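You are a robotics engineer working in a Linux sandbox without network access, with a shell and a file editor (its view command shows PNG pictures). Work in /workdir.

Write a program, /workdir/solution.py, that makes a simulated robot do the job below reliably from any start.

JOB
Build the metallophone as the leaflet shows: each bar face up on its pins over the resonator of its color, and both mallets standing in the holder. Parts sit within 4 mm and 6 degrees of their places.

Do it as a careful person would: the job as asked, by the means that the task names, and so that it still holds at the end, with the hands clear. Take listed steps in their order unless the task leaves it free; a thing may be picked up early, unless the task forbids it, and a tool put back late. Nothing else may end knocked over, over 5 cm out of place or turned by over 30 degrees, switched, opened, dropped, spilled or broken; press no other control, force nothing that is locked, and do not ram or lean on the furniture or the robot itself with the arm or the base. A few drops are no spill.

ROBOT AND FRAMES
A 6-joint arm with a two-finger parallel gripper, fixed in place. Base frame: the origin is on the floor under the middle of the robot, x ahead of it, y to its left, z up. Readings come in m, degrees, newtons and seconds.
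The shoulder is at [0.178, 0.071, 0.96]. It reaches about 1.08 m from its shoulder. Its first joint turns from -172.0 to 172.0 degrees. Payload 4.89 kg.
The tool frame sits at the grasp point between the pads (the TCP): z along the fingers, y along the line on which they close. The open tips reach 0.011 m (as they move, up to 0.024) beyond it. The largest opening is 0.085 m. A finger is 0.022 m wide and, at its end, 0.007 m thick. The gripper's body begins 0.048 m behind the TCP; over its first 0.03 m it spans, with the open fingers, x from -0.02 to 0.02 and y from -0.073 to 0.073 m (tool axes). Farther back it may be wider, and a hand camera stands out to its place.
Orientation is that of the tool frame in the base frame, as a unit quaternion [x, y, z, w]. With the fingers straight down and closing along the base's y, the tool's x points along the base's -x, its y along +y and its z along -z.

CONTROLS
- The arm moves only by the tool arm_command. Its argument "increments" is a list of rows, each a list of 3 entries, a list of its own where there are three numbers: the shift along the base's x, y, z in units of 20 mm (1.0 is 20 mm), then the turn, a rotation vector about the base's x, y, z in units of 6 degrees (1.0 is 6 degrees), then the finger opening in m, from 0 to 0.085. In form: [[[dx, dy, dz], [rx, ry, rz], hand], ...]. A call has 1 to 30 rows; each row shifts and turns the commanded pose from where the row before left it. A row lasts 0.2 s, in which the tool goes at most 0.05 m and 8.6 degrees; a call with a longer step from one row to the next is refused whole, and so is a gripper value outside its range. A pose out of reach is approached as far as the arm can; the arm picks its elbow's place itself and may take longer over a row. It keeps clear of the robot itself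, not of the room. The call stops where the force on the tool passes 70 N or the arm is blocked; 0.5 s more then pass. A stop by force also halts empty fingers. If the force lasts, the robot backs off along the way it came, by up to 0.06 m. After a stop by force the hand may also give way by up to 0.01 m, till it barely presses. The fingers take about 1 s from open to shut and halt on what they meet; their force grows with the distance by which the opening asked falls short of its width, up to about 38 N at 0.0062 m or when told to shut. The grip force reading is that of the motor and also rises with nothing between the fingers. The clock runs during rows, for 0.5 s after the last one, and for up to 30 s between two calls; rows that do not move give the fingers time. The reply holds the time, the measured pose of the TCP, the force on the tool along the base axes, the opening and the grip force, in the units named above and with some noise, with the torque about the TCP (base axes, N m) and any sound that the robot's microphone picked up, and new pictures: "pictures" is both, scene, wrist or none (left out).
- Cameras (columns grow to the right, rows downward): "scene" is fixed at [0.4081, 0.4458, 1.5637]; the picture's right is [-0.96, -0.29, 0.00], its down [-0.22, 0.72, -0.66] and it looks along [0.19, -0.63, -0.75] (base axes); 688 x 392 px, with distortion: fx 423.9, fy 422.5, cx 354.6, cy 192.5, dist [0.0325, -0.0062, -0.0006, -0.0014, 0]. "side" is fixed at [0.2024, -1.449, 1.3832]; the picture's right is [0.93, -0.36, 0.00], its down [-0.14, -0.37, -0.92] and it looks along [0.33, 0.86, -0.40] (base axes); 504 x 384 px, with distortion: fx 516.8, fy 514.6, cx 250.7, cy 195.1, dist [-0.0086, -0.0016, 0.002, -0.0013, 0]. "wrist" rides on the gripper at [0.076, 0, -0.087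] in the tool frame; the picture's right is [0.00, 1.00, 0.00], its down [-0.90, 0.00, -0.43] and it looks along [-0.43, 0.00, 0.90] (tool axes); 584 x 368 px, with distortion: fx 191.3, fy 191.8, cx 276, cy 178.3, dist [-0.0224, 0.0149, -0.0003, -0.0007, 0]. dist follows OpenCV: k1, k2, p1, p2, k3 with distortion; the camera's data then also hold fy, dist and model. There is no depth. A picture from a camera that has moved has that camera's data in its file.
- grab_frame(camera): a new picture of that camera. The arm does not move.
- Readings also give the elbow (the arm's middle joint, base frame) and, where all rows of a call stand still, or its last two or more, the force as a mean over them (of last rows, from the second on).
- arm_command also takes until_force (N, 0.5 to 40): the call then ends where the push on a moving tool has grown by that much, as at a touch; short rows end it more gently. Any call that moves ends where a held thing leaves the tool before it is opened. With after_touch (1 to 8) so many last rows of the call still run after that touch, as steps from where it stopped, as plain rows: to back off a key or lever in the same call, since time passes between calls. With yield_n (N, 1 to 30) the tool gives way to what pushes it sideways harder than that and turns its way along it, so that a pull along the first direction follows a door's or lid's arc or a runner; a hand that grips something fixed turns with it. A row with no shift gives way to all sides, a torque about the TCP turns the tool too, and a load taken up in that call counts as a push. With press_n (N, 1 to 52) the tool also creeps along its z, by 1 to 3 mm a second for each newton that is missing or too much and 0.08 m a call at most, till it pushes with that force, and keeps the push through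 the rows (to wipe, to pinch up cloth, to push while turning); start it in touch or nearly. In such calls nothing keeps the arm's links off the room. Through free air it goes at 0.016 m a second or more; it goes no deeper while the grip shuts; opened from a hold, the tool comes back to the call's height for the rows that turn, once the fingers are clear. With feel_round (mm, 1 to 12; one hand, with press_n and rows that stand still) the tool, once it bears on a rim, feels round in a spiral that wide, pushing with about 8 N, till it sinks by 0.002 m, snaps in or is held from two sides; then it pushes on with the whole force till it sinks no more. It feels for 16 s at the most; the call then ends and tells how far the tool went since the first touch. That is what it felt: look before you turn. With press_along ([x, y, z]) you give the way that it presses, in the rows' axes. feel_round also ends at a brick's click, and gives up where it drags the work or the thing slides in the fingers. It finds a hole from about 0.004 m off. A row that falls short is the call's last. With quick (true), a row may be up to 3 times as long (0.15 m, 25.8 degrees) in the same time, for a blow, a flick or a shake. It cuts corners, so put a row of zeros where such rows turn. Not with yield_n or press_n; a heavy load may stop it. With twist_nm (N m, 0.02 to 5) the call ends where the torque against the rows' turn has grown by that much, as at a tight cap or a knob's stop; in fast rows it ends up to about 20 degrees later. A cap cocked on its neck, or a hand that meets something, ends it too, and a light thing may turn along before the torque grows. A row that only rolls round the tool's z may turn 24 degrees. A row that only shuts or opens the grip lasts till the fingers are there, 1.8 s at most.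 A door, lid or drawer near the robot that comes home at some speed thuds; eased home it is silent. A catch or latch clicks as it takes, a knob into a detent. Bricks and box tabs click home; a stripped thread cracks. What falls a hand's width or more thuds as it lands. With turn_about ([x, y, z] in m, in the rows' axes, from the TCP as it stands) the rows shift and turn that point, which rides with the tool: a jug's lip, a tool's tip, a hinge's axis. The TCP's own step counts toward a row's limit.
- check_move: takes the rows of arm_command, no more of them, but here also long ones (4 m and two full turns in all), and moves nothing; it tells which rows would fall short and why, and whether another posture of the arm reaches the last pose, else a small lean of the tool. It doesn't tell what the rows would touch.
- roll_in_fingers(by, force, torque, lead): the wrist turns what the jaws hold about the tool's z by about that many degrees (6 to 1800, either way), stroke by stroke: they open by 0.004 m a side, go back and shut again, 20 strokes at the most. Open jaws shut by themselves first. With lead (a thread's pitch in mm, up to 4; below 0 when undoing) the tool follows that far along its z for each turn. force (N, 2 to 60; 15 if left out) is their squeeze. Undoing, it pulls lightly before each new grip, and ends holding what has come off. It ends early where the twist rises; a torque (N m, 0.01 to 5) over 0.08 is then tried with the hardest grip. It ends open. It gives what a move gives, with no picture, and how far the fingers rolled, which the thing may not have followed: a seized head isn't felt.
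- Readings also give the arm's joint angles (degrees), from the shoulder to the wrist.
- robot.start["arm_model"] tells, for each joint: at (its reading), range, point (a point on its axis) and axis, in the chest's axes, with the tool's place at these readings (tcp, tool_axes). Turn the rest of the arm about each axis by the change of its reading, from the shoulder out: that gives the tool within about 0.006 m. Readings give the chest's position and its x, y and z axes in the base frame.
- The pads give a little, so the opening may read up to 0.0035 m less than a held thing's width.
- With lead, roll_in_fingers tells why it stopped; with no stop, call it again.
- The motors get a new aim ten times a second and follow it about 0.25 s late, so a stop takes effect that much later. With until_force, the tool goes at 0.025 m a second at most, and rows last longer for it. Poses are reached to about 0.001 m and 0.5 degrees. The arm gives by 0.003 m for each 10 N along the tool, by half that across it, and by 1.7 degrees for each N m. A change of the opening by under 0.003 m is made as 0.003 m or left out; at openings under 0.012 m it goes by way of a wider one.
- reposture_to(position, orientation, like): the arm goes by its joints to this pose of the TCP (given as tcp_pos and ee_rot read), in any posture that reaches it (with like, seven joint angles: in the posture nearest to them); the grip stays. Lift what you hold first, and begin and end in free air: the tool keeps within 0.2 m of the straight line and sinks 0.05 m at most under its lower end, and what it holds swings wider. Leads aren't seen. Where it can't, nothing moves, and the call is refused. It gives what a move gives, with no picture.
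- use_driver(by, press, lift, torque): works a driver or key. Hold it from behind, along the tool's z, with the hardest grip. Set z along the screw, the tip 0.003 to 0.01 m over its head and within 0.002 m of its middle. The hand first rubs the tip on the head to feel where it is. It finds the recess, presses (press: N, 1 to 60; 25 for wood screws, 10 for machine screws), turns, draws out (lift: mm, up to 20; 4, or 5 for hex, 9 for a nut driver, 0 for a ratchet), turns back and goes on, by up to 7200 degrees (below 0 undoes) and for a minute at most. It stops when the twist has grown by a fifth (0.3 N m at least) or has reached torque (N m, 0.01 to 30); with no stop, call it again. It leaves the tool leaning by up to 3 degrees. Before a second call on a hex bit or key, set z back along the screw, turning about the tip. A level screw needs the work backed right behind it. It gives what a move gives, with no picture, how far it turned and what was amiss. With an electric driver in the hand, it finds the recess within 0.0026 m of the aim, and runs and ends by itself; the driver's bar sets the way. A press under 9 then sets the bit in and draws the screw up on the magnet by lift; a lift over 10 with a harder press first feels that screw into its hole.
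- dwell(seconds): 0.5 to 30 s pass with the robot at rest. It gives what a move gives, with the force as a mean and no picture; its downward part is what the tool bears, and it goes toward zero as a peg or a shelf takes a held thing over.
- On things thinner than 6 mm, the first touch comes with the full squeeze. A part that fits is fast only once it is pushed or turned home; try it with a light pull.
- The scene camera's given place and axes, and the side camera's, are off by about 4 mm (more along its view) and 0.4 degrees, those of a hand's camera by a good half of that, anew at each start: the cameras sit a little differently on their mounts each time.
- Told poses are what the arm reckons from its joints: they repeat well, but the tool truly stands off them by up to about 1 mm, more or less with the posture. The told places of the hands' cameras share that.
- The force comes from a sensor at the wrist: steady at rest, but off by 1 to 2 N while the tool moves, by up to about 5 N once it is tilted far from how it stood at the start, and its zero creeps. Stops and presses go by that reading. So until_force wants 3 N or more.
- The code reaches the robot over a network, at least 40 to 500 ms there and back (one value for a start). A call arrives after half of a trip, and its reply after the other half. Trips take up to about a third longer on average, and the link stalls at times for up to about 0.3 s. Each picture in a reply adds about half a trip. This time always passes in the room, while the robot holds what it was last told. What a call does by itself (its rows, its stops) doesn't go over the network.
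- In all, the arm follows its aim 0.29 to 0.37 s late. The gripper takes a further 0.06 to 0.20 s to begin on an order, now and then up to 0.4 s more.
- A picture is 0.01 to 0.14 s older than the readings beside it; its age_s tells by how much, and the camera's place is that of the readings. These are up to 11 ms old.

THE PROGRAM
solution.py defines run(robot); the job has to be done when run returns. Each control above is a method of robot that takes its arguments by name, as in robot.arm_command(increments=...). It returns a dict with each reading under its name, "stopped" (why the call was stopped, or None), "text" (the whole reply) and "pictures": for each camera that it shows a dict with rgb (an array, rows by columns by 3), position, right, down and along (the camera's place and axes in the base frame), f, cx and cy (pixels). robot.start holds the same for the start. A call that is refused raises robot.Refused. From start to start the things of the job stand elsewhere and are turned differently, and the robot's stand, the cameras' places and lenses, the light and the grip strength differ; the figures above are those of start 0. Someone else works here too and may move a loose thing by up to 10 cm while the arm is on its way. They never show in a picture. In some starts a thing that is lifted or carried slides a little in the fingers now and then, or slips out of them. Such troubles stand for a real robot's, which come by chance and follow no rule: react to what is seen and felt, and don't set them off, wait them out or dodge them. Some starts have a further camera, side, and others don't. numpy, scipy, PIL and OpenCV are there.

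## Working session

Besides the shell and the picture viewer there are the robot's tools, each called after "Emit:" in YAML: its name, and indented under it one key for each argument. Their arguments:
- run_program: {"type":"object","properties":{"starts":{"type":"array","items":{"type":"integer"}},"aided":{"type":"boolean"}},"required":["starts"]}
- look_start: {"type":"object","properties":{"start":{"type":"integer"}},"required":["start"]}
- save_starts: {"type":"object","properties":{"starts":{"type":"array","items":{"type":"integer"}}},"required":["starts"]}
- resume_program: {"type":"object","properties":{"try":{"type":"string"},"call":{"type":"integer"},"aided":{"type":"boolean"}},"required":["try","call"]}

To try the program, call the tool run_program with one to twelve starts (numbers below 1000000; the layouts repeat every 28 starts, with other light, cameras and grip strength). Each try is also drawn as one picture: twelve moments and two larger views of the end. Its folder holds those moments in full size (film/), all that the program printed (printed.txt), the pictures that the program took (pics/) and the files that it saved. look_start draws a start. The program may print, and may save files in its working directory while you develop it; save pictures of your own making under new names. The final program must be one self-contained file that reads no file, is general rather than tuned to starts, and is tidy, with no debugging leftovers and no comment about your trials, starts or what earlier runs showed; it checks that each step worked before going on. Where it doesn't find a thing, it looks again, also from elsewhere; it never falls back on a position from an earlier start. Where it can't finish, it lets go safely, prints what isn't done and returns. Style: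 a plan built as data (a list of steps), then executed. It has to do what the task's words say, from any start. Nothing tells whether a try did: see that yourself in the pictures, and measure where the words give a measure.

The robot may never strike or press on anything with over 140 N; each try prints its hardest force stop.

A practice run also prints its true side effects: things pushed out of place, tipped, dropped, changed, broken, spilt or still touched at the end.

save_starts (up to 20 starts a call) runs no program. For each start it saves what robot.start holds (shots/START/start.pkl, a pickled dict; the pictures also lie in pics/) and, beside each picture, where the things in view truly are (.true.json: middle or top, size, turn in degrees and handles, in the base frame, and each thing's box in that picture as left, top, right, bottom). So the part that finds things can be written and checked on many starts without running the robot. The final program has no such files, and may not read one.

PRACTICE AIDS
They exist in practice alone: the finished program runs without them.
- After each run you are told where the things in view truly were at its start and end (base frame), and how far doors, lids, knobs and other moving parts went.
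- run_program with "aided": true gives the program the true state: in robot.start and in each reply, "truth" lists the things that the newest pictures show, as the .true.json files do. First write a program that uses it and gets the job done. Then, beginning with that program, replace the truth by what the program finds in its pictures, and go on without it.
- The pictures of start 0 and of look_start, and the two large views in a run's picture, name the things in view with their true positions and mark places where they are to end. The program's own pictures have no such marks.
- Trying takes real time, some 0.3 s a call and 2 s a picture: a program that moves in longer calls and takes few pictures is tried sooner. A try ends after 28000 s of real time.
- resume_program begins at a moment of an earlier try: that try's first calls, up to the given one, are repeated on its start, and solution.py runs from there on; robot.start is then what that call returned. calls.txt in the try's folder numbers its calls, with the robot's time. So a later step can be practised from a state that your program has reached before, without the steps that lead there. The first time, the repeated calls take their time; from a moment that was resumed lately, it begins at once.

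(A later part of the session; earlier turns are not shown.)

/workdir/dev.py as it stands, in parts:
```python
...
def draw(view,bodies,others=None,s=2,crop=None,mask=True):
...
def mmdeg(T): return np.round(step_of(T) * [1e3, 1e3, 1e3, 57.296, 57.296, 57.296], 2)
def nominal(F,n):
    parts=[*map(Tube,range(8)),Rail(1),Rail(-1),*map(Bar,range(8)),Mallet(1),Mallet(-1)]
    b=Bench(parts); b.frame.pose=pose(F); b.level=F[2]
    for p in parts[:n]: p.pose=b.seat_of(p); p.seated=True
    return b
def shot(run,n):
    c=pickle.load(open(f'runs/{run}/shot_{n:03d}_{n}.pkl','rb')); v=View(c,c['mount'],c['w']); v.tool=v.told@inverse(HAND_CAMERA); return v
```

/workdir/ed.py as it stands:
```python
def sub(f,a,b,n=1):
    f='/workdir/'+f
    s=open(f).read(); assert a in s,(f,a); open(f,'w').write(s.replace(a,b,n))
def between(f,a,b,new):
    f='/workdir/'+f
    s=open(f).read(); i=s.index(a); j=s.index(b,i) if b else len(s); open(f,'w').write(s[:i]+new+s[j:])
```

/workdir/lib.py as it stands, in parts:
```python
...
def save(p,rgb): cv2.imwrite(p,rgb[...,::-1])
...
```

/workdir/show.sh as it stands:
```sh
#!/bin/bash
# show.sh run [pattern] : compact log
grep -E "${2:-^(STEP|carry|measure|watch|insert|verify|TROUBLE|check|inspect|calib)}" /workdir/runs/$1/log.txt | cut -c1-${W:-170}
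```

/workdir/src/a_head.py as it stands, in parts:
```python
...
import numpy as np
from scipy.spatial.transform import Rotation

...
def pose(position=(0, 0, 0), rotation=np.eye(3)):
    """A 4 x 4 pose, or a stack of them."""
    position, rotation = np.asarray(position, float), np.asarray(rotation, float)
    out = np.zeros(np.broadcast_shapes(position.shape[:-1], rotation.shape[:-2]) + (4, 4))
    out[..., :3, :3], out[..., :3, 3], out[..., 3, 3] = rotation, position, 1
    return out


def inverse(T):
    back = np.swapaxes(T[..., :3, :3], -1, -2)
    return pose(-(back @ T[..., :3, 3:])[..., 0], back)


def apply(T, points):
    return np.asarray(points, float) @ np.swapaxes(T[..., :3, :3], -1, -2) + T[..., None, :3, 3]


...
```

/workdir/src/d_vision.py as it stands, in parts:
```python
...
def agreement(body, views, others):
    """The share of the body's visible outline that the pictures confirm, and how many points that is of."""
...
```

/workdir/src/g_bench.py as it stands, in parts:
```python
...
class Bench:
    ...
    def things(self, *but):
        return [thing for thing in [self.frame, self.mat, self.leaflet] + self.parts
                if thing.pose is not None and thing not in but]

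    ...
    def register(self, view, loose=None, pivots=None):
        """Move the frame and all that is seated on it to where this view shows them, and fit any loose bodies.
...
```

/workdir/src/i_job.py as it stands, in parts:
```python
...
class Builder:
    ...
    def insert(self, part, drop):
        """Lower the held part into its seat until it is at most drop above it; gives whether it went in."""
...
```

```bash
cd /workdir; for s in 3 0; do echo == $s; W=210 ./show.sh 013_start$s | sed -n '/fit the far pin/,$p'; done
```

```text
== 3
STEP fit the far pin rail
carry far pin rail 0.82 0 1 False 0.0015 [  0.     0.    27.45   0.   180.     0.  ]
measure far pin rail [0.9  0.93] [-0.05  0.16  0.38 -0.   -0.   -0.03]
watch [0.72 0.45 0.43 0.63 0.45 0.6 ] [-0.48  0.11 -1.13  0.04 -0.07 -0.17] keys [[0.76, -0.44, 36.93], [0.14, -0.41, 38.81]]
watch [0.71 0.43 0.44 0.58 0.4  0.61] [-0.27  0.01 -0.93 -0.08 -0.4   0.04] keys [[-0.57, -0.44, 18.46], [-0.18, -0.47, 18.06]]
insert 2.5 12 1.5 [ 0.  -0.3  0. ] [[-0.2, -0.5, 3.6], [0.5, -0.5, 1.3]] [0.0, 0.3, 0.6] [0.1 1.  0. ]
verify far pin rail 0.84 1.9 [ 0.1  -0.06  0.76  0.2  -0.39 -0.02] True
STEP fit the near pin rail
carry near pin rail 0.8 0 1 False 0.0015 [  0.     0.    27.45   0.   180.     0.  ]
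measure near pin rail [0.9  0.93] [ 0.1   0.1   0.36  0.    0.01 -0.02]
watch [0.69 0.59 0.48 0.59 0.59 0.55] [-0.56  0.14 -1.53 -0.05  0.15  0.05] keys [[-1.55, -0.3, 37.58], [0.99, -0.16, 39.88]]
watch [0.68 0.45 0.47 0.45 0.59 0.5 ] [-0.31 -0.01 -0.65 -0.   -0.62 -0.02] keys [[-0.33, -0.72, 17.77], [-0.74, -0.75, 16.62]]
insert 2.5 12 1.5 [-0.1 -0.2  0. ] [[-0.3, -0.2, 3.2], [0.1, -0.1, 1.8]] [0.1, -0.2, 0.7] [-0.1  1.   0. ]
verify near pin rail 0.85 1.9 [ 0.08  0.04  0.63  0.11 -0.41  0.05] True
STEP fit the low C bar
carry low C bar 0.6 1 0 False 0.0015 [  0.     0.    16.03   0.   180.     0.  ]
measure low C bar [0.82 0.85] [ 0.03 -0.2   0.57 -0.    0.   -0.06]
watch [0.91 0.79 0.79 0.79 0.79 0.75] [-0.51  0.04 -0.07 -0.06 -0.03 -0.24] keys [[0.31, -0.76, 39.71], [0.31, -0.17, 39.32]]
watch [0.9  0.78 0.78 0.78 0.78 0.74] [ 0.03  0.01 -0.03 -0.02 -0.02  0.01] keys [[-0.45, 0.24, 21.36], [-0.45, -0.14, 20.87]]
insert 2.1 16 1.5 [ 0.5 -0.3  0. ] [[0.5, -0.1, 2.3], [0.5, -0.4, 2.0]] [0.5, 0.3, -0.9] [-1.  0.  0.]
verify low C bar 0.81 0.7 [ 0.45 -0.16  0.19  0.1  -0.05 -0.32] True
STEP fit the D bar
carry D bar 1.28 1 0 False 0.0015 [  0.     0.    16.03   0.   180.     0.  ]
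measure D bar [0.8  0.84] [ 0.1   0.26  0.16  0.    0.   -0.1 ]
watch [0.87 0.75 0.76 0.75 0.75 0.75] [-0.05  0.07 -0.58  0.02 -0.22  0.08] keys [[-0.3, 0.64, 40.84], [-0.3, -0.04, 41.16]]
watch [0.88 0.77 0.76 0.75 0.77 0.77] [-0.13  0.02  0.12 -0.02  0.32 -0.03] keys [[0.36, 0.09, 21.47], [0.35, 0.18, 20.31]]
insert 1.8 16 1.5 [0.4 0.1 0. ] [[0.4, 0.0, 2.2], [0.4, 0.3, 1.4]] [0.4, 0.2, -0.9] [-1. -0.  0.]
verify D bar 0.79 0.2 [ 0.03 -0.04 -0.07  0.05 -0.11  0.06] True
STEP fit the E bar
carry E bar 1.5 1 0 False 0.0015 [   5.     0.    17.8   -0.  -168.    -0. ]
measure E bar [0.84 0.88] [-0.2   0.24  0.48  0.   -0.   -0.14]
watch [0.91 0.79 0.79 0.78 0.79 0.78] [ 0.25  0.06 -0.31 -0.04  0.13  0.02] keys [[-0.43, 0.36, 41.65], [-0.43, -0.19, 40.93]]
watch [0.93 0.81 0.81 0.81 0.81 0.8 ] [ 0.04 -0.01 -0.01  0.02 -0.02  0.02] keys [[-0.41, 0.32, 20.57], [-0.41, -0.25, 20.49]]
insert 1.3 16 1.5 [-0.3  0.1  0. ] [[-0.3, 0.4, 1.2], [-0.3, -0.1, 1.4]] [-0.4, 0.3, -0.5] [-1.  -0.   0.2]
verify E bar 0.82 0.6 [-0.34 -0.1   0.1  -0.13 -0.07 -0.37] True
STEP fit the F bar
carry F bar 1.26 1 0 False 0.0015 [  0.     0.    16.03   0.   180.     0.  ]
measure F bar [0.86 0.9 ] [ 0.2   0.04  0.2   0.   -0.   -0.02]
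watch [0.9  0.78 0.78 0.78 0.78 0.78] [ 0.19  0.03  0.14 -0.06  0.02 -0.13] keys [[-0.06, -0.43, 40.05], [-0.06, -0.49, 39.83]]
watch [0.86 0.74 0.75 0.75 0.75 0.74] [ 0.02  0.02 -0.03 -0.   -0.02 -0.01] keys [[-0.08, 0.62, 20.72], [-0.08, 0.57, 20.6]]
insert 1.6 16 1.5 [0.1 0.1 0. ] [[0.1, 0.1, 1.5], [0.1, 0.1, 1.6]] [-0.1, 0.1, -0.5] [-1.  0.  0.]
verify F bar 0.8 0.5 [-0.3  -0.11  0.32 -0.16  0.07 -0.05] True
STEP fit the G bar
carry G bar 1.17 0 0 False 0.0015 [  0.     0.    16.03   0.   180.     0.  ]
measure G bar [0.85 0.88] [0.02 0.06 0.07 0.   0.   0.06]
watch [0.86 0.75 0.74 0.74 0.74 0.74] [ 0.1   0.08 -0.09  0.01  0.05 -0.16] keys [[0.55, -0.34, 41.36], [0.55, -0.1, 40.87]]
watch [0.84 0.72 0.73 0.72 0.73 0.73] [ 0.05 -0.04 -0.07  0.02 -0.12  0.04] keys [[-0.56, -0.73, 21.54], [-0.57, -0.71, 20.79]]
insert 1.7 16 1.5 [ 0.2 -0.4  0. ] [[0.2, -0.5, 1.9], [0.2, -0.4, 1.4]] [0.1, 0.2, -0.6] [-1. -0.  0.]
verify G bar 0.5 2.6 [-0.29 -0.36 -1.69  0.01 -1.17 -0.61] True
STEP fit the A bar
carry A bar 0.94 1 0 False 0.0015 [  0.     0.    16.03   0.   180.     0.  ]
measure A bar [0.86 0.89] [-0.   -0.2   0.48 -0.   -0.   -0.07]
TROUBLE A bar the frame is not where it was
== 0
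STEP fit the far pin rail
carry far pin rail 0.82 0 1 False 0.0015 [  0.     0.    27.45   0.   180.     0.  ]
measure far pin rail [0.89 0.92] [ 0.39  0.15  0.35 -0.01 -0.   -0.01]
watch [0.73 0.6  0.62 0.48 0.61 0.4 ] [-0.66  0.22 -1.39  0.11  0.48  0.04] keys [[0.83, -0.79, 36.26], [-2.34, -0.63, 39.35]]
watch [0.73 0.54 0.54 0.6  0.57 0.63] [-0.47  0.02 -0.71  0.03 -0.65 -0.  ] keys [[-0.1, -1.25, 18.78], [0.28, -1.27, 16.82]]
insert 12.9 12 1.5 [0.6 0.2 0. ] [[0.4, 0.3, 13.8], [0.9, 0.2, 12.0]] [0.3, 0.6, 1.8] [ 0.1  1.  -0. ]
watch [0.74 0.53 0.51 0.53 0.36 0.63] [-0.5  -0.02 -0.5   0.03 -0.35  0.  ] keys [[0.45, -0.48, 17.65], [0.76, -0.49, 16.39]]
insert 13.2 12 1.5 [ 0.8 -0.7  0. ] [[0.3, -0.8, 14.9], [1.2, -0.9, 11.6]] [0.2, 0.7, 1.1] [0.1 1.  0. ]
watch [0.71 0.52 0.55 0.53 0.62 0.54] [-0.29 -0.01 -0.3   0.04 -0.15 -0.01] keys [[0.25, -0.67, 18.83], [0.55, -0.66, 16.7]]
insert 13.8 12 1.5 [ 0.6 -0.   0. ] [[0.6, -0.0, 15.4], [0.4, -0.0, 12.1]] [0.3, 1.2, 1.3] [0.1 1.  0. ]
TROUBLE far pin rail it does not go into its place
verify far pin rail 0.31 3.7 [ 0.4  -0.83 -0.39 -1.2  -0.65  0.67] False
carry far pin rail 0.78 0 1 False 0.0015 [  0.     0.    27.45   0.   180.     0.  ]
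measure far pin rail [0.9  0.93] [-0.45  0.31  0.32 -0.    0.   -0.04]
watch [0.74 0.53 0.6  0.56 0.59 0.61] [-1.13  0.13 -1.25  0.06  0.08  0.15] keys [[0.39, -0.5, 37.69], [-0.68, -0.39, 38.19]]
watch [0.74 0.53 0.54 0.55 0.54 0.62] [-0.33  0.01 -0.61 -0.01 -0.35 -0.04] keys [[0.74, -0.18, 18.16], [-0.35, -0.01, 16.76]]
insert 2.1 12 1.5 [ 0.2 -0.4  0. ] [[0.3, -0.5, 2.9], [0.0, -0.4, 1.2]] [0.6, -3.0, 2.4] [ 0.1  1.  -0. ]
verify far pin rail 0.83 1.8 [ 0.06 -0.05  0.66 -0.24 -0.39  0.08] True
STEP fit the near pin rail
carry near pin rail 0.8 0 1 False 0.0015 [  0.     0.    27.45   0.   180.     0.  ]
measure near pin rail [0.89 0.92] [-0.4   0.52  0.34  0.   -0.   -0.01]
watch [0.78 0.64 0.65 0.64 0.62 0.63] [-1.25  0.05 -1.16 -0.17  0.44  0.13] keys [[-0.08, -1.09, 36.93], [0.88, -0.53, 39.51]]
watch [0.78 0.62 0.57 0.64 0.63 0.55] [-0.6  -0.   -0.65 -0.08 -0.42 -0.02] keys [[1.34, -1.1, 19.6], [-1.04, -0.24, 16.76]]
insert 2.8 12 1.5 [-0.1 -0.8  0. ] [[0.4, -1.2, 3.7], [-0.4, -0.2, 1.9]] [0.6, -3.2, 3.1] [-0.1  1.  -0. ]
verify near pin rail 0.9 1.2 [ 0.12 -0.56  0.26 -0.62 -0.26  0.02] True
STEP fit the low C bar
carry low C bar 0.88 0 0 False 0.0015 [  0.     0.    16.03   0.   180.     0.  ]
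measure low C bar [0.86 0.9 ] [ 0.21 -0.07  0.31  0.   -0.01 -0.01]
watch [0.76 0.66 0.66 0.66 0.66 0.66] [-0.36 -0.    0.06 -0.03  0.06  0.18] keys [[-1.54, 1.0, 42.37], [-1.53, 0.78, 42.89]]
watch [0.8  0.69 0.69 0.69 0.7  0.69] [ 0.   -0.03 -0.04 -0.    0.02  0.03] keys [[-1.27, 5.77, 17.34], [-1.24, 4.47, 18.06]]
insert 14.3 16 1.5 [0.3 0.4 0. ] [[0.5, 1.2, 13.6], [0.5, -0.3, 15.0]] [0.5, 1.0, 0.9] [-1. -0.  0.]
insert 14.5 16 1.5 [0.4 0.  0. ] [[-0.4, 0.7, 14.1], [-0.3, -0.6, 14.9]] [-0.4, 1.3, 1.4] [-1. -0.  0.]
TROUBLE low C bar the frame is not where it was
verify low C bar 0.17 1.0 [ 0.62 -0.12 -0.36 -0.32 -0.22 -0.55] False
carry low C bar 1.57 1 0 False 0.0015 [  0.     0.    18.53   0.   180.     0.  ]
measure low C bar [0.86 0.9 ] [ 0.24 -0.01  0.31  3.35 -0.06 -0.02]
TROUBLE low C bar the frame is not where it was
```

```bash
cd /workdir && sed -n '/fit the F bar/,$p' runs/013_start3/log.txt | cut -c1-200 | grep -v "^   off" | tail -62
```

```text
STEP fit the F bar
carry F bar 1.26 1 0 False 0.0015 [  0.     0.    16.03   0.   180.     0.  ]
   c246 t=591.8 n=16 p=[705.  211.  829.6] f=[0.0, 0.4, 0.4] w=40.0 g=0.1    
   c247 t=592.6 n=1 p=[705.  211.1 829.2] f=[-0.2, 0.2, 0.6] w=40.0 g=0.1 {'pictures': 'wrist'}   pic94
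measure F bar [0.86 0.9 ] [ 0.2   0.04  0.2   0.   -0.   -0.02]
   c248 t=595.8 n=12 p=[704.6 210.5 779. ] f=[0.2, 0.5, 0.2] w=40.0 g=0.1 {'until_force': 5.0}   
   c249 t=597.4 n=2 p=[704.6 210.5 779.1] f=[-0.6, 0.0, 1.5] w=26.0 g=43.6    
   c250 t=601.7 n=18 p=[848.9 -82.3 905.4] f=[-0.3, 0.8, -1.0] w=26.0 g=43.7    
   c251 t=602.5 n=1 p=[848.8 -82.5 905.3] f=[0.0, 0.4, -0.7] w=26.0 g=44.0 {'pictures': 'wrist'}   pic95
register [-0.06  0.07  0.24  0.1   0.11  0.01] [   0.79 1470.81]
watch [0.9  0.78 0.78 0.78 0.78 0.78] [ 0.19  0.03  0.14 -0.06  0.02 -0.13] keys [[-0.06, -0.43, 40.05], [-0.06, -0.49, 39.83]]
   c252 t=604.7 n=4 p=[848.3 -80.5 886. ] f=[-0.1, 0.2, -0.9] w=26.0 g=43.7 {'until_force': 5.0}   
   c253 t=605.5 n=1 p=[848.3 -80.5 886.1] f=[0.0, 0.1, -0.5] w=26.0 g=43.8 {'pictures': 'wrist'}   pic96
register [ 0.16 -0.12 -0.16  0.07  0.15  0.01] [   0.78 1348.5 ]
watch [0.86 0.74 0.75 0.75 0.75 0.74] [ 0.02  0.02 -0.03 -0.   -0.02 -0.01] keys [[-0.08, 0.62, 20.72], [-0.08, 0.57, 20.6]]
   c254 t=609.1 n=11 p=[848.9 -81.2 866.9] f=[-0.1, 0.1, -0.5] w=26.0 g=44.1 {'until_force': 10}   
insert 1.6 16 1.5 [0.1 0.1 0. ] [[0.1, 0.1, 1.5], [0.1, 0.1, 1.6]] [-0.1, 0.1, -0.5] [-1.  0.  0.]
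   c255 t=610.4 n=2 p=[848.9 -81.3 867.1] f=[0.1, 0.1, 0.4] w=34.0 g=0.0    
   c256 t=611.4 n=2 p=[849.  -81.3 916.8] f=[0.1, 0.1, 0.0] w=34.0 g=0.0    
   c257 t=612.3 n=1 p=[849.1 -81.4 916.7] f=[-0.3, 0.2, -0.2] w=34.0 g=0.0 {'pictures': 'wrist'}   pic97
register [-0.08 -0.1  -0.69  0.06  0.1   0.  ] [   0.75 1533.5 ]
verify F bar 0.8 0.5 [-0.3  -0.11  0.32 -0.16  0.07 -0.05] True
STEP fit the G bar
carry G bar 1.17 0 0 False 0.0015 [  0.     0.    16.03   0.   180.     0.  ]
   c258 t=616.6 n=16 p=[ 648.8 -449.5  830. ] f=[0.0, 0.1, -0.1] w=40.0 g=0.1    
   c259 t=617.5 n=1 p=[ 648.7 -449.2  829.9] f=[0.1, 0.0, 0.2] w=40.0 g=0.1 {'pictures': 'wrist'}   pic98
measure G bar [0.85 0.88] [0.02 0.06 0.07 0.   0.   0.06]
   c260 t=620.8 n=13 p=[ 648.1 -448.5  779.5] f=[0.1, 0.1, 0.3] w=40.0 g=0.0 {'until_force': 5.0}   
   c261 t=622.5 n=2 p=[ 648.  -448.5  779.7] f=[-0.2, -0.1, 0.5] w=26.0 g=43.9    
   c262 t=626.5 n=17 p=[ 848.9 -120.7  905.7] f=[0.1, 0.2, -0.8] w=26.0 g=43.7    
   c263 t=627.4 n=1 p=[ 849.1 -121.1  906.7] f=[0.0, 0.1, -0.7] w=26.0 g=44.1 {'pictures': 'wrist'}   pic99
register [-0.06  0.14 -1.82 -0.12  0.1   0.08] [   0.7  1507.07]
watch [0.86 0.75 0.74 0.74 0.74 0.74] [ 0.1   0.08 -0.09  0.01  0.05 -0.16] keys [[0.55, -0.34, 41.36], [0.55, -0.1, 40.87]]
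   c264 t=629.6 n=4 p=[ 847.8 -121.8  887.6] f=[0.2, 0.3, -0.7] w=26.0 g=43.7 {'until_force': 5.0}   
   c265 t=630.5 n=1 p=[ 847.7 -121.8  887.3] f=[0.0, 0.1, -0.9] w=26.0 g=43.6 {'pictures': 'wrist'}   pic100
register [ 0.5   1.2  -3.49  0.56 -0.29  0.12] [   0.55 1396.79]
watch [0.84 0.72 0.73 0.72 0.73 0.73] [ 0.05 -0.04 -0.07  0.02 -0.12  0.04] keys [[-0.56, -0.73, 21.54], [-0.57, -0.71, 20.79]]
   c266 t=634.1 n=11 p=[ 848.7 -121.5  867.8] f=[0.1, 0.2, -0.6] w=26.0 g=43.6 {'until_force': 10}   
insert 1.7 16 1.5 [ 0.2 -0.4  0. ] [[0.2, -0.5, 1.9], [0.2, -0.4, 1.4]] [0.1, 0.2, -0.6] [-1. -0.  0.]
   c267 t=635.5 n=2 p=[ 848.7 -121.5  867.7] f=[-0.2, 0.5, 0.1] w=34.0 g=0.0    
   c268 t=636.6 n=2 p=[ 848.7 -121.6  917.2] f=[0.0, 0.7, -0.1] w=34.0 g=0.1    
   c269 t=637.4 n=1 p=[ 848.8 -121.6  917.2] f=[-0.1, 0.5, -0.3] w=34.0 g=0.1 {'pictures': 'wrist'}   pic101
register [-0.25 -1.14  0.36 -0.26 -0.28  0.07] [   0.26 1613.79]
verify G bar 0.5 2.6 [-0.29 -0.36 -1.69  0.01 -1.17 -0.61] True
STEP fit the A bar
carry A bar 0.94 1 0 False 0.0015 [  0.     0.    16.03   0.   180.     0.  ]
   c270 t=641.8 n=16 p=[873.5 211.4 829.8] f=[0.2, 0.4, 0.3] w=40.0 g=0.1    
   c271 t=642.6 n=1 p=[873.5 211.4 829.3] f=[-0.1, 0.5, 0.1] w=40.0 g=0.2 {'pictures': 'wrist'}   pic102
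measure A bar [0.86 0.89] [-0.   -0.2   0.48 -0.   -0.   -0.07]
   c272 t=645.8 n=12 p=[873.3 210.7 780.1] f=[0.0, 0.5, 0.4] w=40.0 g=0.1 {'until_force': 5.0}   
   c273 t=647.4 n=2 p=[873.3 210.7 780.3] f=[-0.1, 0.6, 0.8] w=26.0 g=43.7    
   c274 t=651.7 n=18 p=[ 850.1 -162.6  916.5] f=[0.0, 0.6, -0.6] w=26.0 g=44.1    
   c275 t=652.6 n=1 p=[ 850.1 -162.5  916.2] f=[0.0, 0.7, -0.7] w=26.0 g=44.1 {'pictures': 'wrist'}   pic103
register [-0.44 -0.2   0.47  0.25 -0.01  0.09] [   0.19 1576.24]
TROUBLE A bar the frame is not where it was
   c276 t=656.3 n=10 p=[ 710.1 -102.5  816.8] f=[-4.1, 2.7, 28.7] w=26.0 g=44.2    
```

View /workdir/runs/013_start3/film.png

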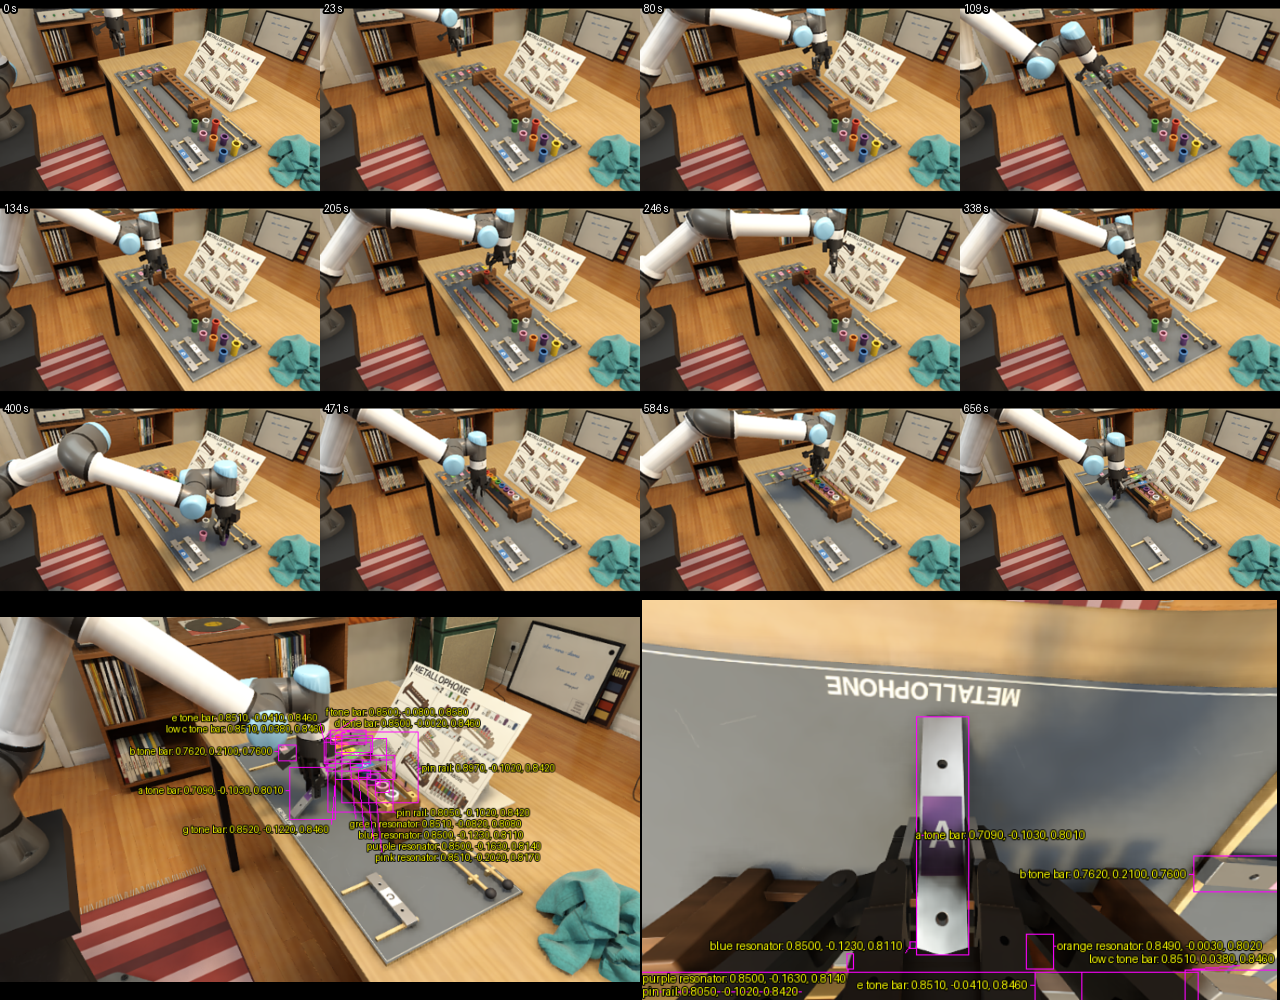

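```bash
cd /workdir && export OMP_NUM_THREADS=1 && cat > v/r1.py <<'E'
import sys; sys.path.insert(0,'.')
from dev import *
run='013_start3'
ims=[]
for n,k in ((97,14),(99,14),(100,14),(103,15)):
    v=shot(run,n); b=nominal(np.array([.85,-.102,.749]),k)
    b.register(v)
    print(n,mmdeg(inverse(pose((.85,-.102,.749)))@b.frame.pose),[round(agreement(t,[v],b.things())[0],2) for t in b.built])
    ims.append(draw(v,b.built,s=1.3))
save('v/a.png',np.vstack([np.hstack(ims[:2]),np.hstack(ims[2:])]))
E
cat lib.py | head -40; python v/r1.py
```

```text
import json,pickle,numpy as np,cv2
def load(s): return pickle.load(open(f'shots/{s}/start.pkl','rb'))
def truth(s):
    d={}
    import os
    for c in ['scene','wrist','side']:
        p=f'shots/{s}/pics/000_{c}.true.json'
        if not os.path.exists(p): continue
        for t in json.load(open(p))['things']:
            d[(t['name'],tuple(t['centre']))]=t
    return [t for k,t in sorted(d.items())]
def origin(s):
    T=truth(s)
    nom={'a tone bar':(0.774,0.06),'b tone bar':(0.662,0.06),'d tone bar':(0.55,0.06),'e tone bar':(0.83,0.06),'f tone bar':(0.606,0.06),'low c tone bar':(0.718,0.06)}
    return np.median([np.array(t['centre'][:2])-nom[t['name']] for t in T if t['name'] in nom],axis=0)
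def project(c,P):
    P=np.asarray(P,float); d=P-np.asarray(c['position'])
    z=d@np.asarray(c['along']); x=d@np.asarray(c['right'])/z; y=d@np.asarray(c['down'])/z
    k1,k2,p1,p2,k3=c.get('dist',[0]*5); r2=x*x+y*y; g=1+k1*r2+k2*r2*r2+k3*r2**3
    xd=x*g+2*p1*x*y+p2*(r2+2*x*x); yd=y*g+p1*(r2+2*y*y)+2*p2*x*y
    return np.stack([c['f']*xd+c['cx'],c.get('fy',c['f'])*yd+c['cy']],-1)
def ortho(c,x0,x1,y0,y1,z,res):
    # up = +x, left = +y
    xs=np.arange(x1,x0,-res); ys=np.arange(y1,y0,-res)
    X,Y=np.meshgrid(xs,ys,indexing='ij')
    uv=project(c,np.stack([X,Y,np.full_like(X,z)],-1)).astype(np.float32)
    return cv2.remap(c['rgb'],uv[...,0],uv[...,1],cv2.INTER_CUBIC)
def save(p,rgb): cv2.imwrite(p,rgb[...,::-1])
import glob
def S(n,run='004_start0'): return pickle.load(open(glob.glob(f'runs/{run}/shot_*_{n}.pkl')[0],'rb'))
def big(im,s): return cv2.resize(im,None,fx=s,fy=s,interpolation=cv2.INTER_CUBIC)
def grid(ims,n):
    h=max(i.shape[0] for i in ims);w=max(i.shape[1] for i in ims)
    ims=[np.pad(i,((0,h-i.shape[0]),(0,w-i.shape[1]),(0,0))) for i in ims]
    while len(ims)%n: ims.append(np.zeros_like(ims[0]))
    return np.vstack([np.hstack(ims[i:i+n]) for i in range(0,len(ims),n)])
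def ray(c,uv):
    K=np.array([[c['f'],0,c['cx']],[0,c.get('fy',c['f']),c['cy']],[0,0,1]])
    n=cv2.undistortPointsIter(np.array([[uv]],float),K,np.array(c['dist'],float),None,None,(3,50,1e-9))[0,0]
    d=n[0]*np.array(c['right'])+n[1]*np.array(c['down'])+np.array(c['along']); return d/np.linalg.norm(d)
97 [-1.78  0.75  0.49  0.1   0.24  0.17] [np.float64(0.66), np.float64(0.29), np.float64(0.45), np.float64(0.65), np.float64(0.6), np.float64(0.84), np.float64(0.84), np.float64(0.76), np.float64(0.78), np.float64(0.82), np.float64(0.72), np.float64(0.75), np.float64(0.82), np.float64(0.27), np.float64(0.89)]
99 [-1.62  0.86  0.59 -0.07  0.15  0.23] [np.float64(0.62), np.float64(0.38), np.float64(0.31), np.float64(0.39), np.float64(0.5), np.float64(0.07), np.float64(0.78), np.float64(0.87), np.float64(0.69), np.float64(0.71), np.float64(0.65), np.float64(0.69), np.float64(0.82), np.float64(0.36), np.float64(0.7)]
100 [-1.31  0.84  0.35  0.03  0.08  0.16] [np.float64(0.58), np.float64(0.15), np.float64(0.46), np.float64(0.58), np.float64(0.46), np.float64(0.11), np.float64(0.77), np.float64(0.81), np.float64(0.68), np.float64(0.73), np.float64(0.69), np.float64(0.69), np.float64(0.79), np.float64(0.31), np.float64(0.64)]
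103 [-1.08  1.28  0.18 -0.21 -0.06  0.03] [np.float64(0.6), np.float64(0.14), np.float64(0.33), np.float64(0.39), np.float64(0.24), np.float64(0.4), np.float64(0.05), np.float64(0.86), np.float64(0.57), np.float64(0.7), np.float64(0.62), np.float64(0.69), np.float64(0.71), np.float64(0.65), np.float64(0.68), np.float64(0.56)]
```

View /workdir/v/a.png

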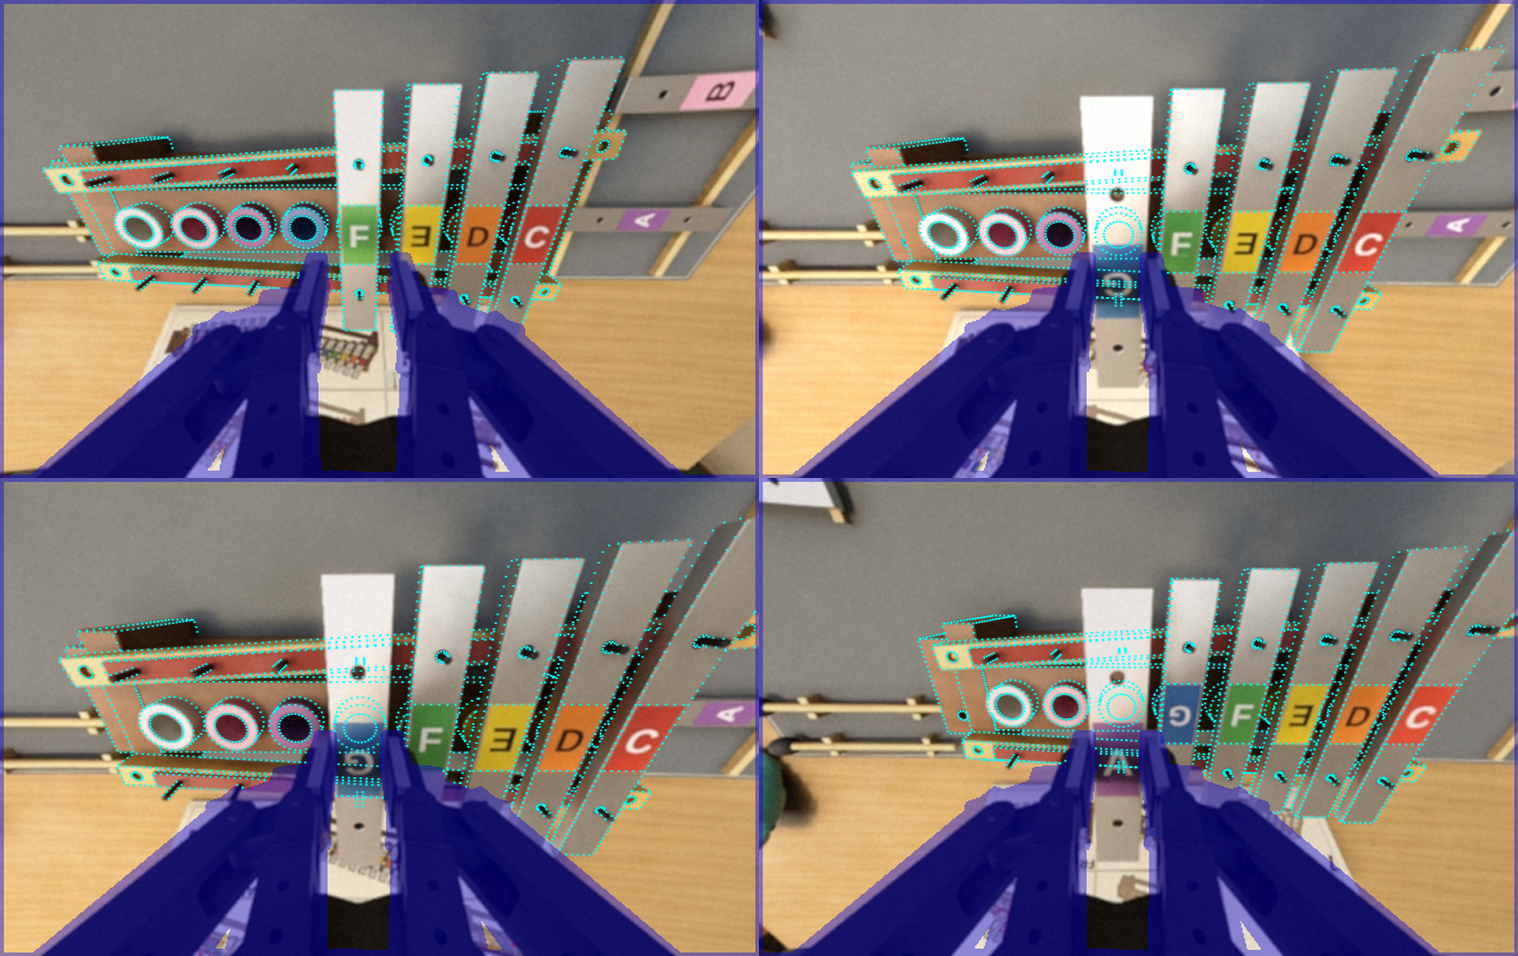

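```bash
cd /workdir && export OMP_NUM_THREADS=1 && python - <<'E'
from ed import *
between('src/a_head.py','def inverse(T):','def apply','')
sub('src/a_head.py','from scipy','from numpy.linalg import inv as inverse\nfrom scipy')
E
sed -n '/fit the far pin/,/fit the low C/p' runs/013_start0/log.txt | grep -E "pic[0-9]|^(watch|insert|measure|register|verify|TROU)" | cut -c1-150 | head -40; for s in 25 9; do echo == $s; W=170 ./show.sh 013_start$s | grep -vE "^(watch|measure)" | head -52; done
```

```text
   c230 t=562.7 n=1 p=[ 615.8 -268.9  825.5] f=[0.1, 0.6, 0.6] w=30.4 g=0.1 {'pictures': 'wrist'}   pic69
measure far pin rail [0.89 0.92] [ 0.39  0.15  0.35 -0.01 -0.   -0.01]
   c234 t=572.2 n=1 p=[ 796.6 -250.5  889.4] f=[-0.3, 0.7, -0.1] w=16.1 g=38.1 {'pictures': 'wrist'}   pic70
register [ 1.14  0.88  0.62  0.1  -0.03 -0.14] [  0.82 330.47]
watch [0.73 0.6  0.62 0.48 0.61 0.4 ] [-0.66  0.22 -1.39  0.11  0.48  0.04] keys [[0.83, -0.79, 36.26], [-2.34, -0.63, 39.35]]
   c236 t=575.6 n=1 p=[ 797.6 -250.   868.6] f=[0.1, 0.9, 0.2] w=16.1 g=38.0 {'pictures': 'wrist'}   pic71
register [ 0.19 -0.19  0.68  0.04 -0.04  0.1 ] [  0.79 303.95]
watch [0.73 0.54 0.54 0.6  0.57 0.63] [-0.47  0.02 -0.71  0.03 -0.65 -0.  ] keys [[-0.1, -1.25, 18.78], [0.28, -1.27, 16.82]]
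insert 12.9 12 1.5 [0.6 0.2 0. ] [[0.4, 0.3, 13.8], [0.9, 0.2, 12.0]] [0.3, 0.6, 1.8] [ 0.1  1.  -0. ]
   c240 t=581.8 n=1 p=[ 797.9 -248.8  867.7] f=[0.3, 0.4, 0.8] w=16.1 g=38.0 {'pictures': 'wrist'}   pic72
register [-0.13  0.01  0.56  0.04 -0.01 -0.02] [  0.8  302.38]
watch [0.74 0.53 0.51 0.53 0.36 0.63] [-0.5  -0.02 -0.5   0.03 -0.35  0.  ] keys [[0.45, -0.48, 17.65], [0.76, -0.49, 16.39]]
insert 13.2 12 1.5 [ 0.8 -0.7  0. ] [[0.3, -0.8, 14.9], [1.2, -0.9, 11.6]] [0.2, 0.7, 1.1] [0.1 1.  0. ]
   c244 t=588.0 n=1 p=[ 797.9 -249.   867.7] f=[-0.2, 0.3, 0.0] w=16.1 g=37.7 {'pictures': 'wrist'}   pic73
register [-0.01  0.02  0.49  0.04 -0.04  0.01] [  0.78 303.66]
watch [0.71 0.52 0.55 0.53 0.62 0.54] [-0.29 -0.01 -0.3   0.04 -0.15 -0.01] keys [[0.25, -0.67, 18.83], [0.55, -0.66, 16.7]]
insert 13.8 12 1.5 [ 0.6 -0.   0. ] [[0.6, -0.0, 15.4], [0.4, -0.0, 12.1]] [0.3, 1.2, 1.3] [0.1 1.  0. ]
TROUBLE far pin rail it does not go into its place
   c252 t=604.3 n=1 p=[ 631.6 -299.6  915.1] f=[-0.1, 0.5, 0.2] w=85.2 g=0.1 {'pictures': 'wrist'}   pic74
   c254 t=608.0 n=1 p=[ 594.6 -289.3  912. ] f=[0.7, 0.5, 0.6] w=85.2 g=0.1 {'pictures': 'wrist'}   pic75
   c256 t=611.8 n=1 p=[ 629.7 -277.2  915. ] f=[-0.3, 0.4, 0.9] w=85.2 g=0.0 {'pictures': 'wrist'}   pic76
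verify far pin rail 0.31 3.7 [ 0.4  -0.83 -0.39 -1.2  -0.65  0.67] False
   c258 t=621.7 n=1 p=[ 624.8 -288.6  826.9] f=[-0.1, 0.8, 0.6] w=29.5 g=0.1 {'pictures': 'wrist'}   pic77
measure far pin rail [0.9  0.93] [-0.45  0.31  0.32 -0.    0.   -0.04]
   c262 t=630.9 n=1 p=[ 797.6 -249.6  889.1] f=[-0.3, 0.5, -0.1] w=16.1 g=38.0 {'pictures': 'wrist'}   pic78
register [-0.04  0.13  0.38  0.05 -0.02 -0.08] [  0.83 328.59]
watch [0.74 0.53 0.6  0.56 0.59 0.61] [-1.13  0.13 -1.25  0.06  0.08  0.15] keys [[0.39, -0.5, 37.69], [-0.68, -0.39, 38.19]]
   c264 t=634.3 n=1 p=[ 797.7 -248.5  868. ] f=[0.3, 0.6, 0.0] w=16.1 g=37.3 {'pictures': 'wrist'}   pic79
register [ 0.02 -0.19  0.56  0.03  0.01  0.06] [  0.78 305.42]
watch [0.74 0.53 0.54 0.55 0.54 0.62] [-0.33  0.01 -0.61 -0.01 -0.35 -0.04] keys [[0.74, -0.18, 18.16], [-0.35, -0.01, 16.76]]
insert 2.1 12 1.5 [ 0.2 -0.4  0. ] [[0.3, -0.5, 2.9], [0.0, -0.4, 1.2]] [0.6, -3.0, 2.4] [ 0.1  1.  -0. ]
   c268 t=641.3 n=1 p=[ 797.8 -248.2  902.7] f=[-0.1, 0.7, 0.2] w=24.0 g=0.0 {'pictures': 'wrist'}   pic80
register [-0.3  -0.11  0.68  0.04  0.04 -0.08] [  0.82 374.51]
verify far pin rail 0.83 1.8 [ 0.06 -0.05  0.66 -0.24 -0.39  0.08] True
   c270 t=645.4 n=1 p=[ 560.1 -268.9  826.4] f=[-0.2, 0.6, 0.6] w=30.0 g=0.1 {'pictures': 'wrist'}   pic81
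measure near pin rail [0.89 0.92] [-0.4   0.52  0.34  0.   -0.   -0.01]
   c274 t=654.1 n=1 p=[ 705.1 -250.   889.3] f=[-0.3, 0.3, -0.3] w=16.1 g=37.7 {'pictures': 'wrist'}   pic82
register [-0.51  0.26  0.35 -0.02  0.26  0.1 ] [  0.83 550.83]
watch [0.78 0.64 0.65 0.64 0.62 0.63] [-1.25  0.05 -1.16 -0.17  0.44  0.13] keys [[-0.08, -1.09, 36.93], [0.88, -0.53, 39.51]]
   c276 t=657.7 n=1 p=[ 704.2 -249.1  868.6] f=[-0.4, 0.2, 0.6] w=16.1 g=37.7 {'pictures': 'wrist'}   pic83
== 25
STEP find the parts
calibrated [-0.08  0.02  3.83  0.14  0.12 -0.11] [ 0.7987 -0.2018  0.7495]
calibrated [ 0.02  0.11  3.74  0.14  0.14 -0.1 ] [ 0.7988 -0.2017  0.7493]
STEP fit the red resonator
carry red resonator 0.31 20 23 False 0.005 [  0.     0.    13.57   0.   180.     0.  ]
insert 5.6 67 5.0 [0.3 0.1 0. ] [[0.3, 0.1, 5.6]] [-0.6, 0.2, 0.2] [-1.   0.3 -0. ]
verify red resonator 0.76 0.4 [ 0.45 -0.22  0.33  0.06  0.41 -0.  ] True
STEP fit the orange resonator
carry orange resonator 0.42 17 18 False 0.005 [ -1.68   0.    13.25   0.   175.     0.  ]
insert 5.8 58 5.0 [-0.  -0.3  0. ] [[-0.0, -0.3, 5.8]] [0.0, 0.2, 0.0] [ 0.   1.  -0.1]
verify orange resonator 0.75 0.7 [ 0.37 -0.14 -0.11 -0.37 -0.    0.  ] True
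STEP fit the yellow resonator
carry yellow resonator 4.85 19 4 False 0.0085 [-14.35   0.     2.28   0.   120.     0.  ]
TROUBLE yellow resonator the fingers met something on their way to it
TROUBLE yellow resonator the arm stopped on its way (it fell short)
verify yellow resonator 0.0 0.0 [0. 0. 0. 0. 0. 0.] False
carry yellow resonator 5.08 17 2 False 0.012 [-14.79   0.     0.9    0.   115.     0.  ]
insert 48.2 50 12.0 [-0.4 -0.1  0. ] [[-0.3, -0.0, 48.2]] [0.8, -0.3, 2.7] [-0.4 -0.2 -0.9]
insert 48.4 50 12.0 [ 0.1 -0.3  0. ] [[0.9, 0.1, 48.4]] [0.9, -0.1, 2.1] [-0.4 -0.2 -0.9]
insert 48.4 50 12.0 [-0.  -0.4  0. ] [[-0.4, -0.9, 48.4]] [0.7, 0.0, 2.1] [-0.4 -0.2 -0.9]
insert 48.4 50 12.0 [-0.3 -0.4  0. ] [[-0.5, 0.5, 48.4]] [0.5, -1.3, 1.6] [-0.4 -0.2 -0.9]
insert 48.3 50 12.0 [-0.5 -0.1  0. ] [[0.4, -0.5, 48.3]] [1.1, -1.2, 2.0] [-0.4 -0.2 -0.9]
insert 48.1 50 12.0 [-0.2 -0.   0. ] [[-0.2, -0.1, 48.1]] [0.8, -0.5, 2.1] [-0.4 -0.2 -0.9]
insert 48.2 50 12.0 [-0.  -0.3  0. ] [[0.9, -0.1, 48.2]] [1.0, -0.5, 1.2] [-0.4 -0.2 -0.9]
insert 45.1 50 12.0 [-0.9 -0.6  0. ] [[-1.8, -1.2, 45.1]] [0.1, -0.6, 0.1] [-0.4 -0.2 -0.9]
insert 12.8 50 12.0 [-0.2  0.1  0. ] [[-1.6, -0.0, 12.8]] [1.2, -0.5, 1.1] [-0.4 -0.2 -0.9]
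verify yellow resonator 0.65 0.9 [-0.28  0.44  0.15 -0.6   0.52 -0.  ] True
STEP fit the green resonator
carry green resonator 0.33 17 18 False 0.005 [  0.     0.    13.57   0.   180.     0.  ]
insert 5.8 46 5.0 [-0.2  0.1  0. ] [[-0.2, 0.1, 5.8]] [0.0, 0.1, -0.3] [ 0.  1. -0.]
verify green resonator 0.75 0.6 [-0.12 -0.53  0.   -0.04 -0.05  0.  ] True
STEP fit the blue resonator
carry blue resonator 0.6 21 19 False 0.005 [ -3.31   0.    12.78   0.   170.     0.  ]
insert 4.8 40 5.0 [0.3 0.6 0. ] [[0.4, 0.7, 4.8]] [0.0, -0.1, -0.3] [-0.3  0.9 -0.2]
verify blue resonator 0.73 0.9 [ 0.76 -0.06 -0.04 -0.25 -0.1   0.  ] True
STEP fit the purple resonator
carry purple resonator 0.48 20 18 False 0.005 [ -1.68   0.    13.25   0.   175.     0.  ]
insert 5.2 34 5.0 [0.2 0.5 0. ] [[0.2, 0.5, 5.2]] [0.3, 0.5, -0.1] [-0.   1.  -0.1]
verify purple resonator 0.72 0.3 [ 0.05 -0.01 -0.09 -0.31  0.03  0.  ] True
STEP fit the pink resonator
carry pink resonator 0.32 17 18 False 0.005 [  0.     0.    13.57   0.   180.     0.  ]
insert 25.5 28 5.0 [-0.1  1.7  0. ] [[-0.2, 1.8, 25.5]] [0.3, 2.1, 0.0] [ 0.  1. -0.]
insert 6.0 28 5.0 [-0.  -0.3  0. ] [[-0.2, 2.1, 6.0]] [0.2, -0.6, 0.4] [ 0.  1. -0.]
verify pink resonator 0.73 0.6 [-0.04  0.69 -0.34 -0.32  0.03 -0.  ] True
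STEP fit the white resonator
carry white resonator 1.13 21 18 False 0.005 [ -6.35   0.    11.45   0.   160.     0.  ]
insert 26.0 26 5.0 [0.5 0.2 0. ] [[0.7, 0.3, 26.0]] [0.5, 1.9, -0.4] [ 0.   0.9 -0.4]
insert 27.6 26 5.0 [-0.4  0.7  0. ] [[-0.3, 0.5, 27.6]] [1.0, 1.6, 0.3] [ 0.   0.9 -0.4]
insert 27.2 26 5.0 [ 0.5 -0.   0. ] [[0.5, -0.0, 27.2]] [0.4, 0.8, 1.0] [ 0.   0.9 -0.4]
TROUBLE white resonator it does not go into its place
verify white resonator 0.34 1.5 [ 0.81 -0.78  0.79 -0.21  2.41  0.  ] False
carry white resonator 0.31 17 18 False 0.005 [  0.     0.    13.57   0.   180.     0.  ]
== 9
STEP find the parts
calibrated [ 0.15  0.66 -0.52 -0.03 -0.15  0.13] [ 0.8509 -0.1015  0.7495]
calibrated [ 0.59 -0.17  0.24 -0.07 -0.19  0.22] [ 0.8509 -0.1018  0.7485]
STEP fit the red resonator
carry red resonator 0.54 0 0 False 0.005 [ -3.31   0.    12.78   0.   170.     0.  ]
insert 62.7 67 5.0 [-0.4 -0.3  0. ] [[-0.4, -0.3, 62.7]] [-0.7, 0.1, -0.1] [-1.  -0.  -0.2]
insert 6.2 67 5.0 [ 0.  -0.1  0. ] [[-0.8, -0.1, 6.2]] [-0.6, 0.4, -0.2] [-1.  -0.  -0.2]
verify red resonator 0.78 0.8 [-0.18 -0.21  0.   -0.05  0.39  0.  ] True
STEP fit the orange resonator
carry orange resonator 0.35 15 18 False 0.005 [  0.     0.    13.57   0.   180.     0.  ]
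insert 6.2 58 5.0 [-0.5  0.2  0. ] [[-0.5, 0.2, 6.2]] [-0.3, -0.4, 0.2] [-0.  1. -0.]
verify orange resonator 0.77 0.4 [-0.38 -0.05 -0.07 -0.15 -0.04 -0.  ] True
STEP fit the yellow resonator
carry yellow resonator 0.86 20 19 False 0.005 [ -4.87   0.    12.18   0.   165.     0.  ]
TROUBLE yellow resonator it is not where it was
verify yellow resonator 0.04 1.1 [ 0.32 -0.02  0.07 -0.06 -0.72  0.  ] False
carry yellow resonator 0.88 20 19 False 0.005 [ -4.87   0.    12.18   0.   165.     0.  ]
insert 5.4 50 5.0 [0.2 0.3 0. ] [[0.2, 0.3, 5.4]] [-0.5, 0.3, -0.3] [-0.2  0.9 -0.3]
verify yellow resonator 0.73 0.6 [ 0.44 -0.39  0.14 -0.02  0.03  0.  ] True
STEP fit the green resonator
carry green resonator 0.34 17 18 False 0.005 [  0.     0.    13.57   0.   180.     0.  ]
insert 5.4 46 5.0 [0.1 0.2 0. ] [[0.1, 0.2, 5.4]] [0.0, 0.0, -0.1] [-0.  1. -0.]
verify green resonator 0.73 0.3 [-0.26 -0.11 -0.13  0.03  0.01 -0.  ] True
STEP fit the blue resonator
carry blue resonator 0.48 18 19 False 0.005 [ -1.68   0.    13.25   0.   175.     0.  ]
insert 5.1 40 5.0 [-0.1  0.2  0. ] [[-0.1, 0.2, 5.1]] [0.0, -0.4, 0.1] [-0.3  1.  -0.1]
verify blue resonator 0.76 0.5 [ 0.24 -0.4   0.03 -0.09  0.03  0.  ] True
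STEP fit the purple resonator
carry purple resonator 0.58 19 19 False 0.005 [ -3.31   0.    12.78   0.   170.     0.  ]
insert 4.8 34 5.0 [0.2 0.7 0. ] [[0.2, 0.7, 4.8]] [-0.3, 0.3, -0.3] [-0.3  0.9 -0.2]
verify purple resonator 0.73 0.6 [ 0.5  -0.35  0.16  0.12  0.04  0.  ] True
STEP fit the pink resonator
carry pink resonator 0.33 17 18 False 0.005 [  0.     0.    13.57   0.   180.     0.  ]
insert 5.3 28 5.0 [-0.3 -0.2  0. ] [[-0.3, -0.2, 5.3]] [-0.4, -0.3, 0.2] [-0.  1. -0.]
verify pink resonator 0.73 0.5 [-0.15 -0.26 -0.   -0.33  0.07  0.  ] True
STEP fit the white resonator
carry white resonator 0.33 18 18 False 0.005 [  0.     0.    13.57   0.   180.     0.  ]
insert 5.2 26 5.0 [-0.   0.5  0. ] [[-0.0, 0.5, 5.2]] [-0.3, 0.4, 0.3] [ 0.  1. -0.]
verify white resonator 0.75 0.6 [-0.03 -0.24  0.01 -0.48  0.06 -0.  ] True
STEP fit the far pin rail
carry far pin rail 0.91 1 1 False 0.0015 [  0.     0.    27.45   0.   180.     0.  ]
insert 1.9 12 1.5 [ 0.6 -0.8  0. ] [[0.5, -0.8, 2.2], [0.6, -0.8, 1.6]] [-0.3, -0.1, -0.5] [0.1 1.  0. ]
verify far pin rail 0.87 0.7 [ 0.08 -0.28  0.29 -0.08 -0.08  0.12] True
STEP fit the near pin rail
carry near pin rail 0.88 1 1 False 0.0015 [  0.     0.    27.45   0.   180.     0.  ]
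insert 1.2 12 1.5 [0.4 0.  0. ] [[0.3, -0.0, 1.5], [0.4, -0.0, 1.0]] [-1.1, -0.3, 0.6] [-0.1  1.  -0. ]
verify near pin rail 0.89 1.1 [ 0.18 -0.24  0.27 -0.01 -0.27 -0.  ] True
STEP fit the low C bar
carry low C bar 0.62 1 0 False 0.0015 [  0.     0.    16.03   0.   180.     0.  ]
insert 2.0 16 1.5 [0.4 0.7 0. ] [[0.4, 0.6, 2.2], [0.4, 0.8, 1.9]] [-0.2, -0.1, -1.0] [-1. -0.  0.]
verify low C bar 0.82 0.7 [-0.06  0.5  -0.23  0.06 -0.05  0.21] True
STEP fit the D bar
```

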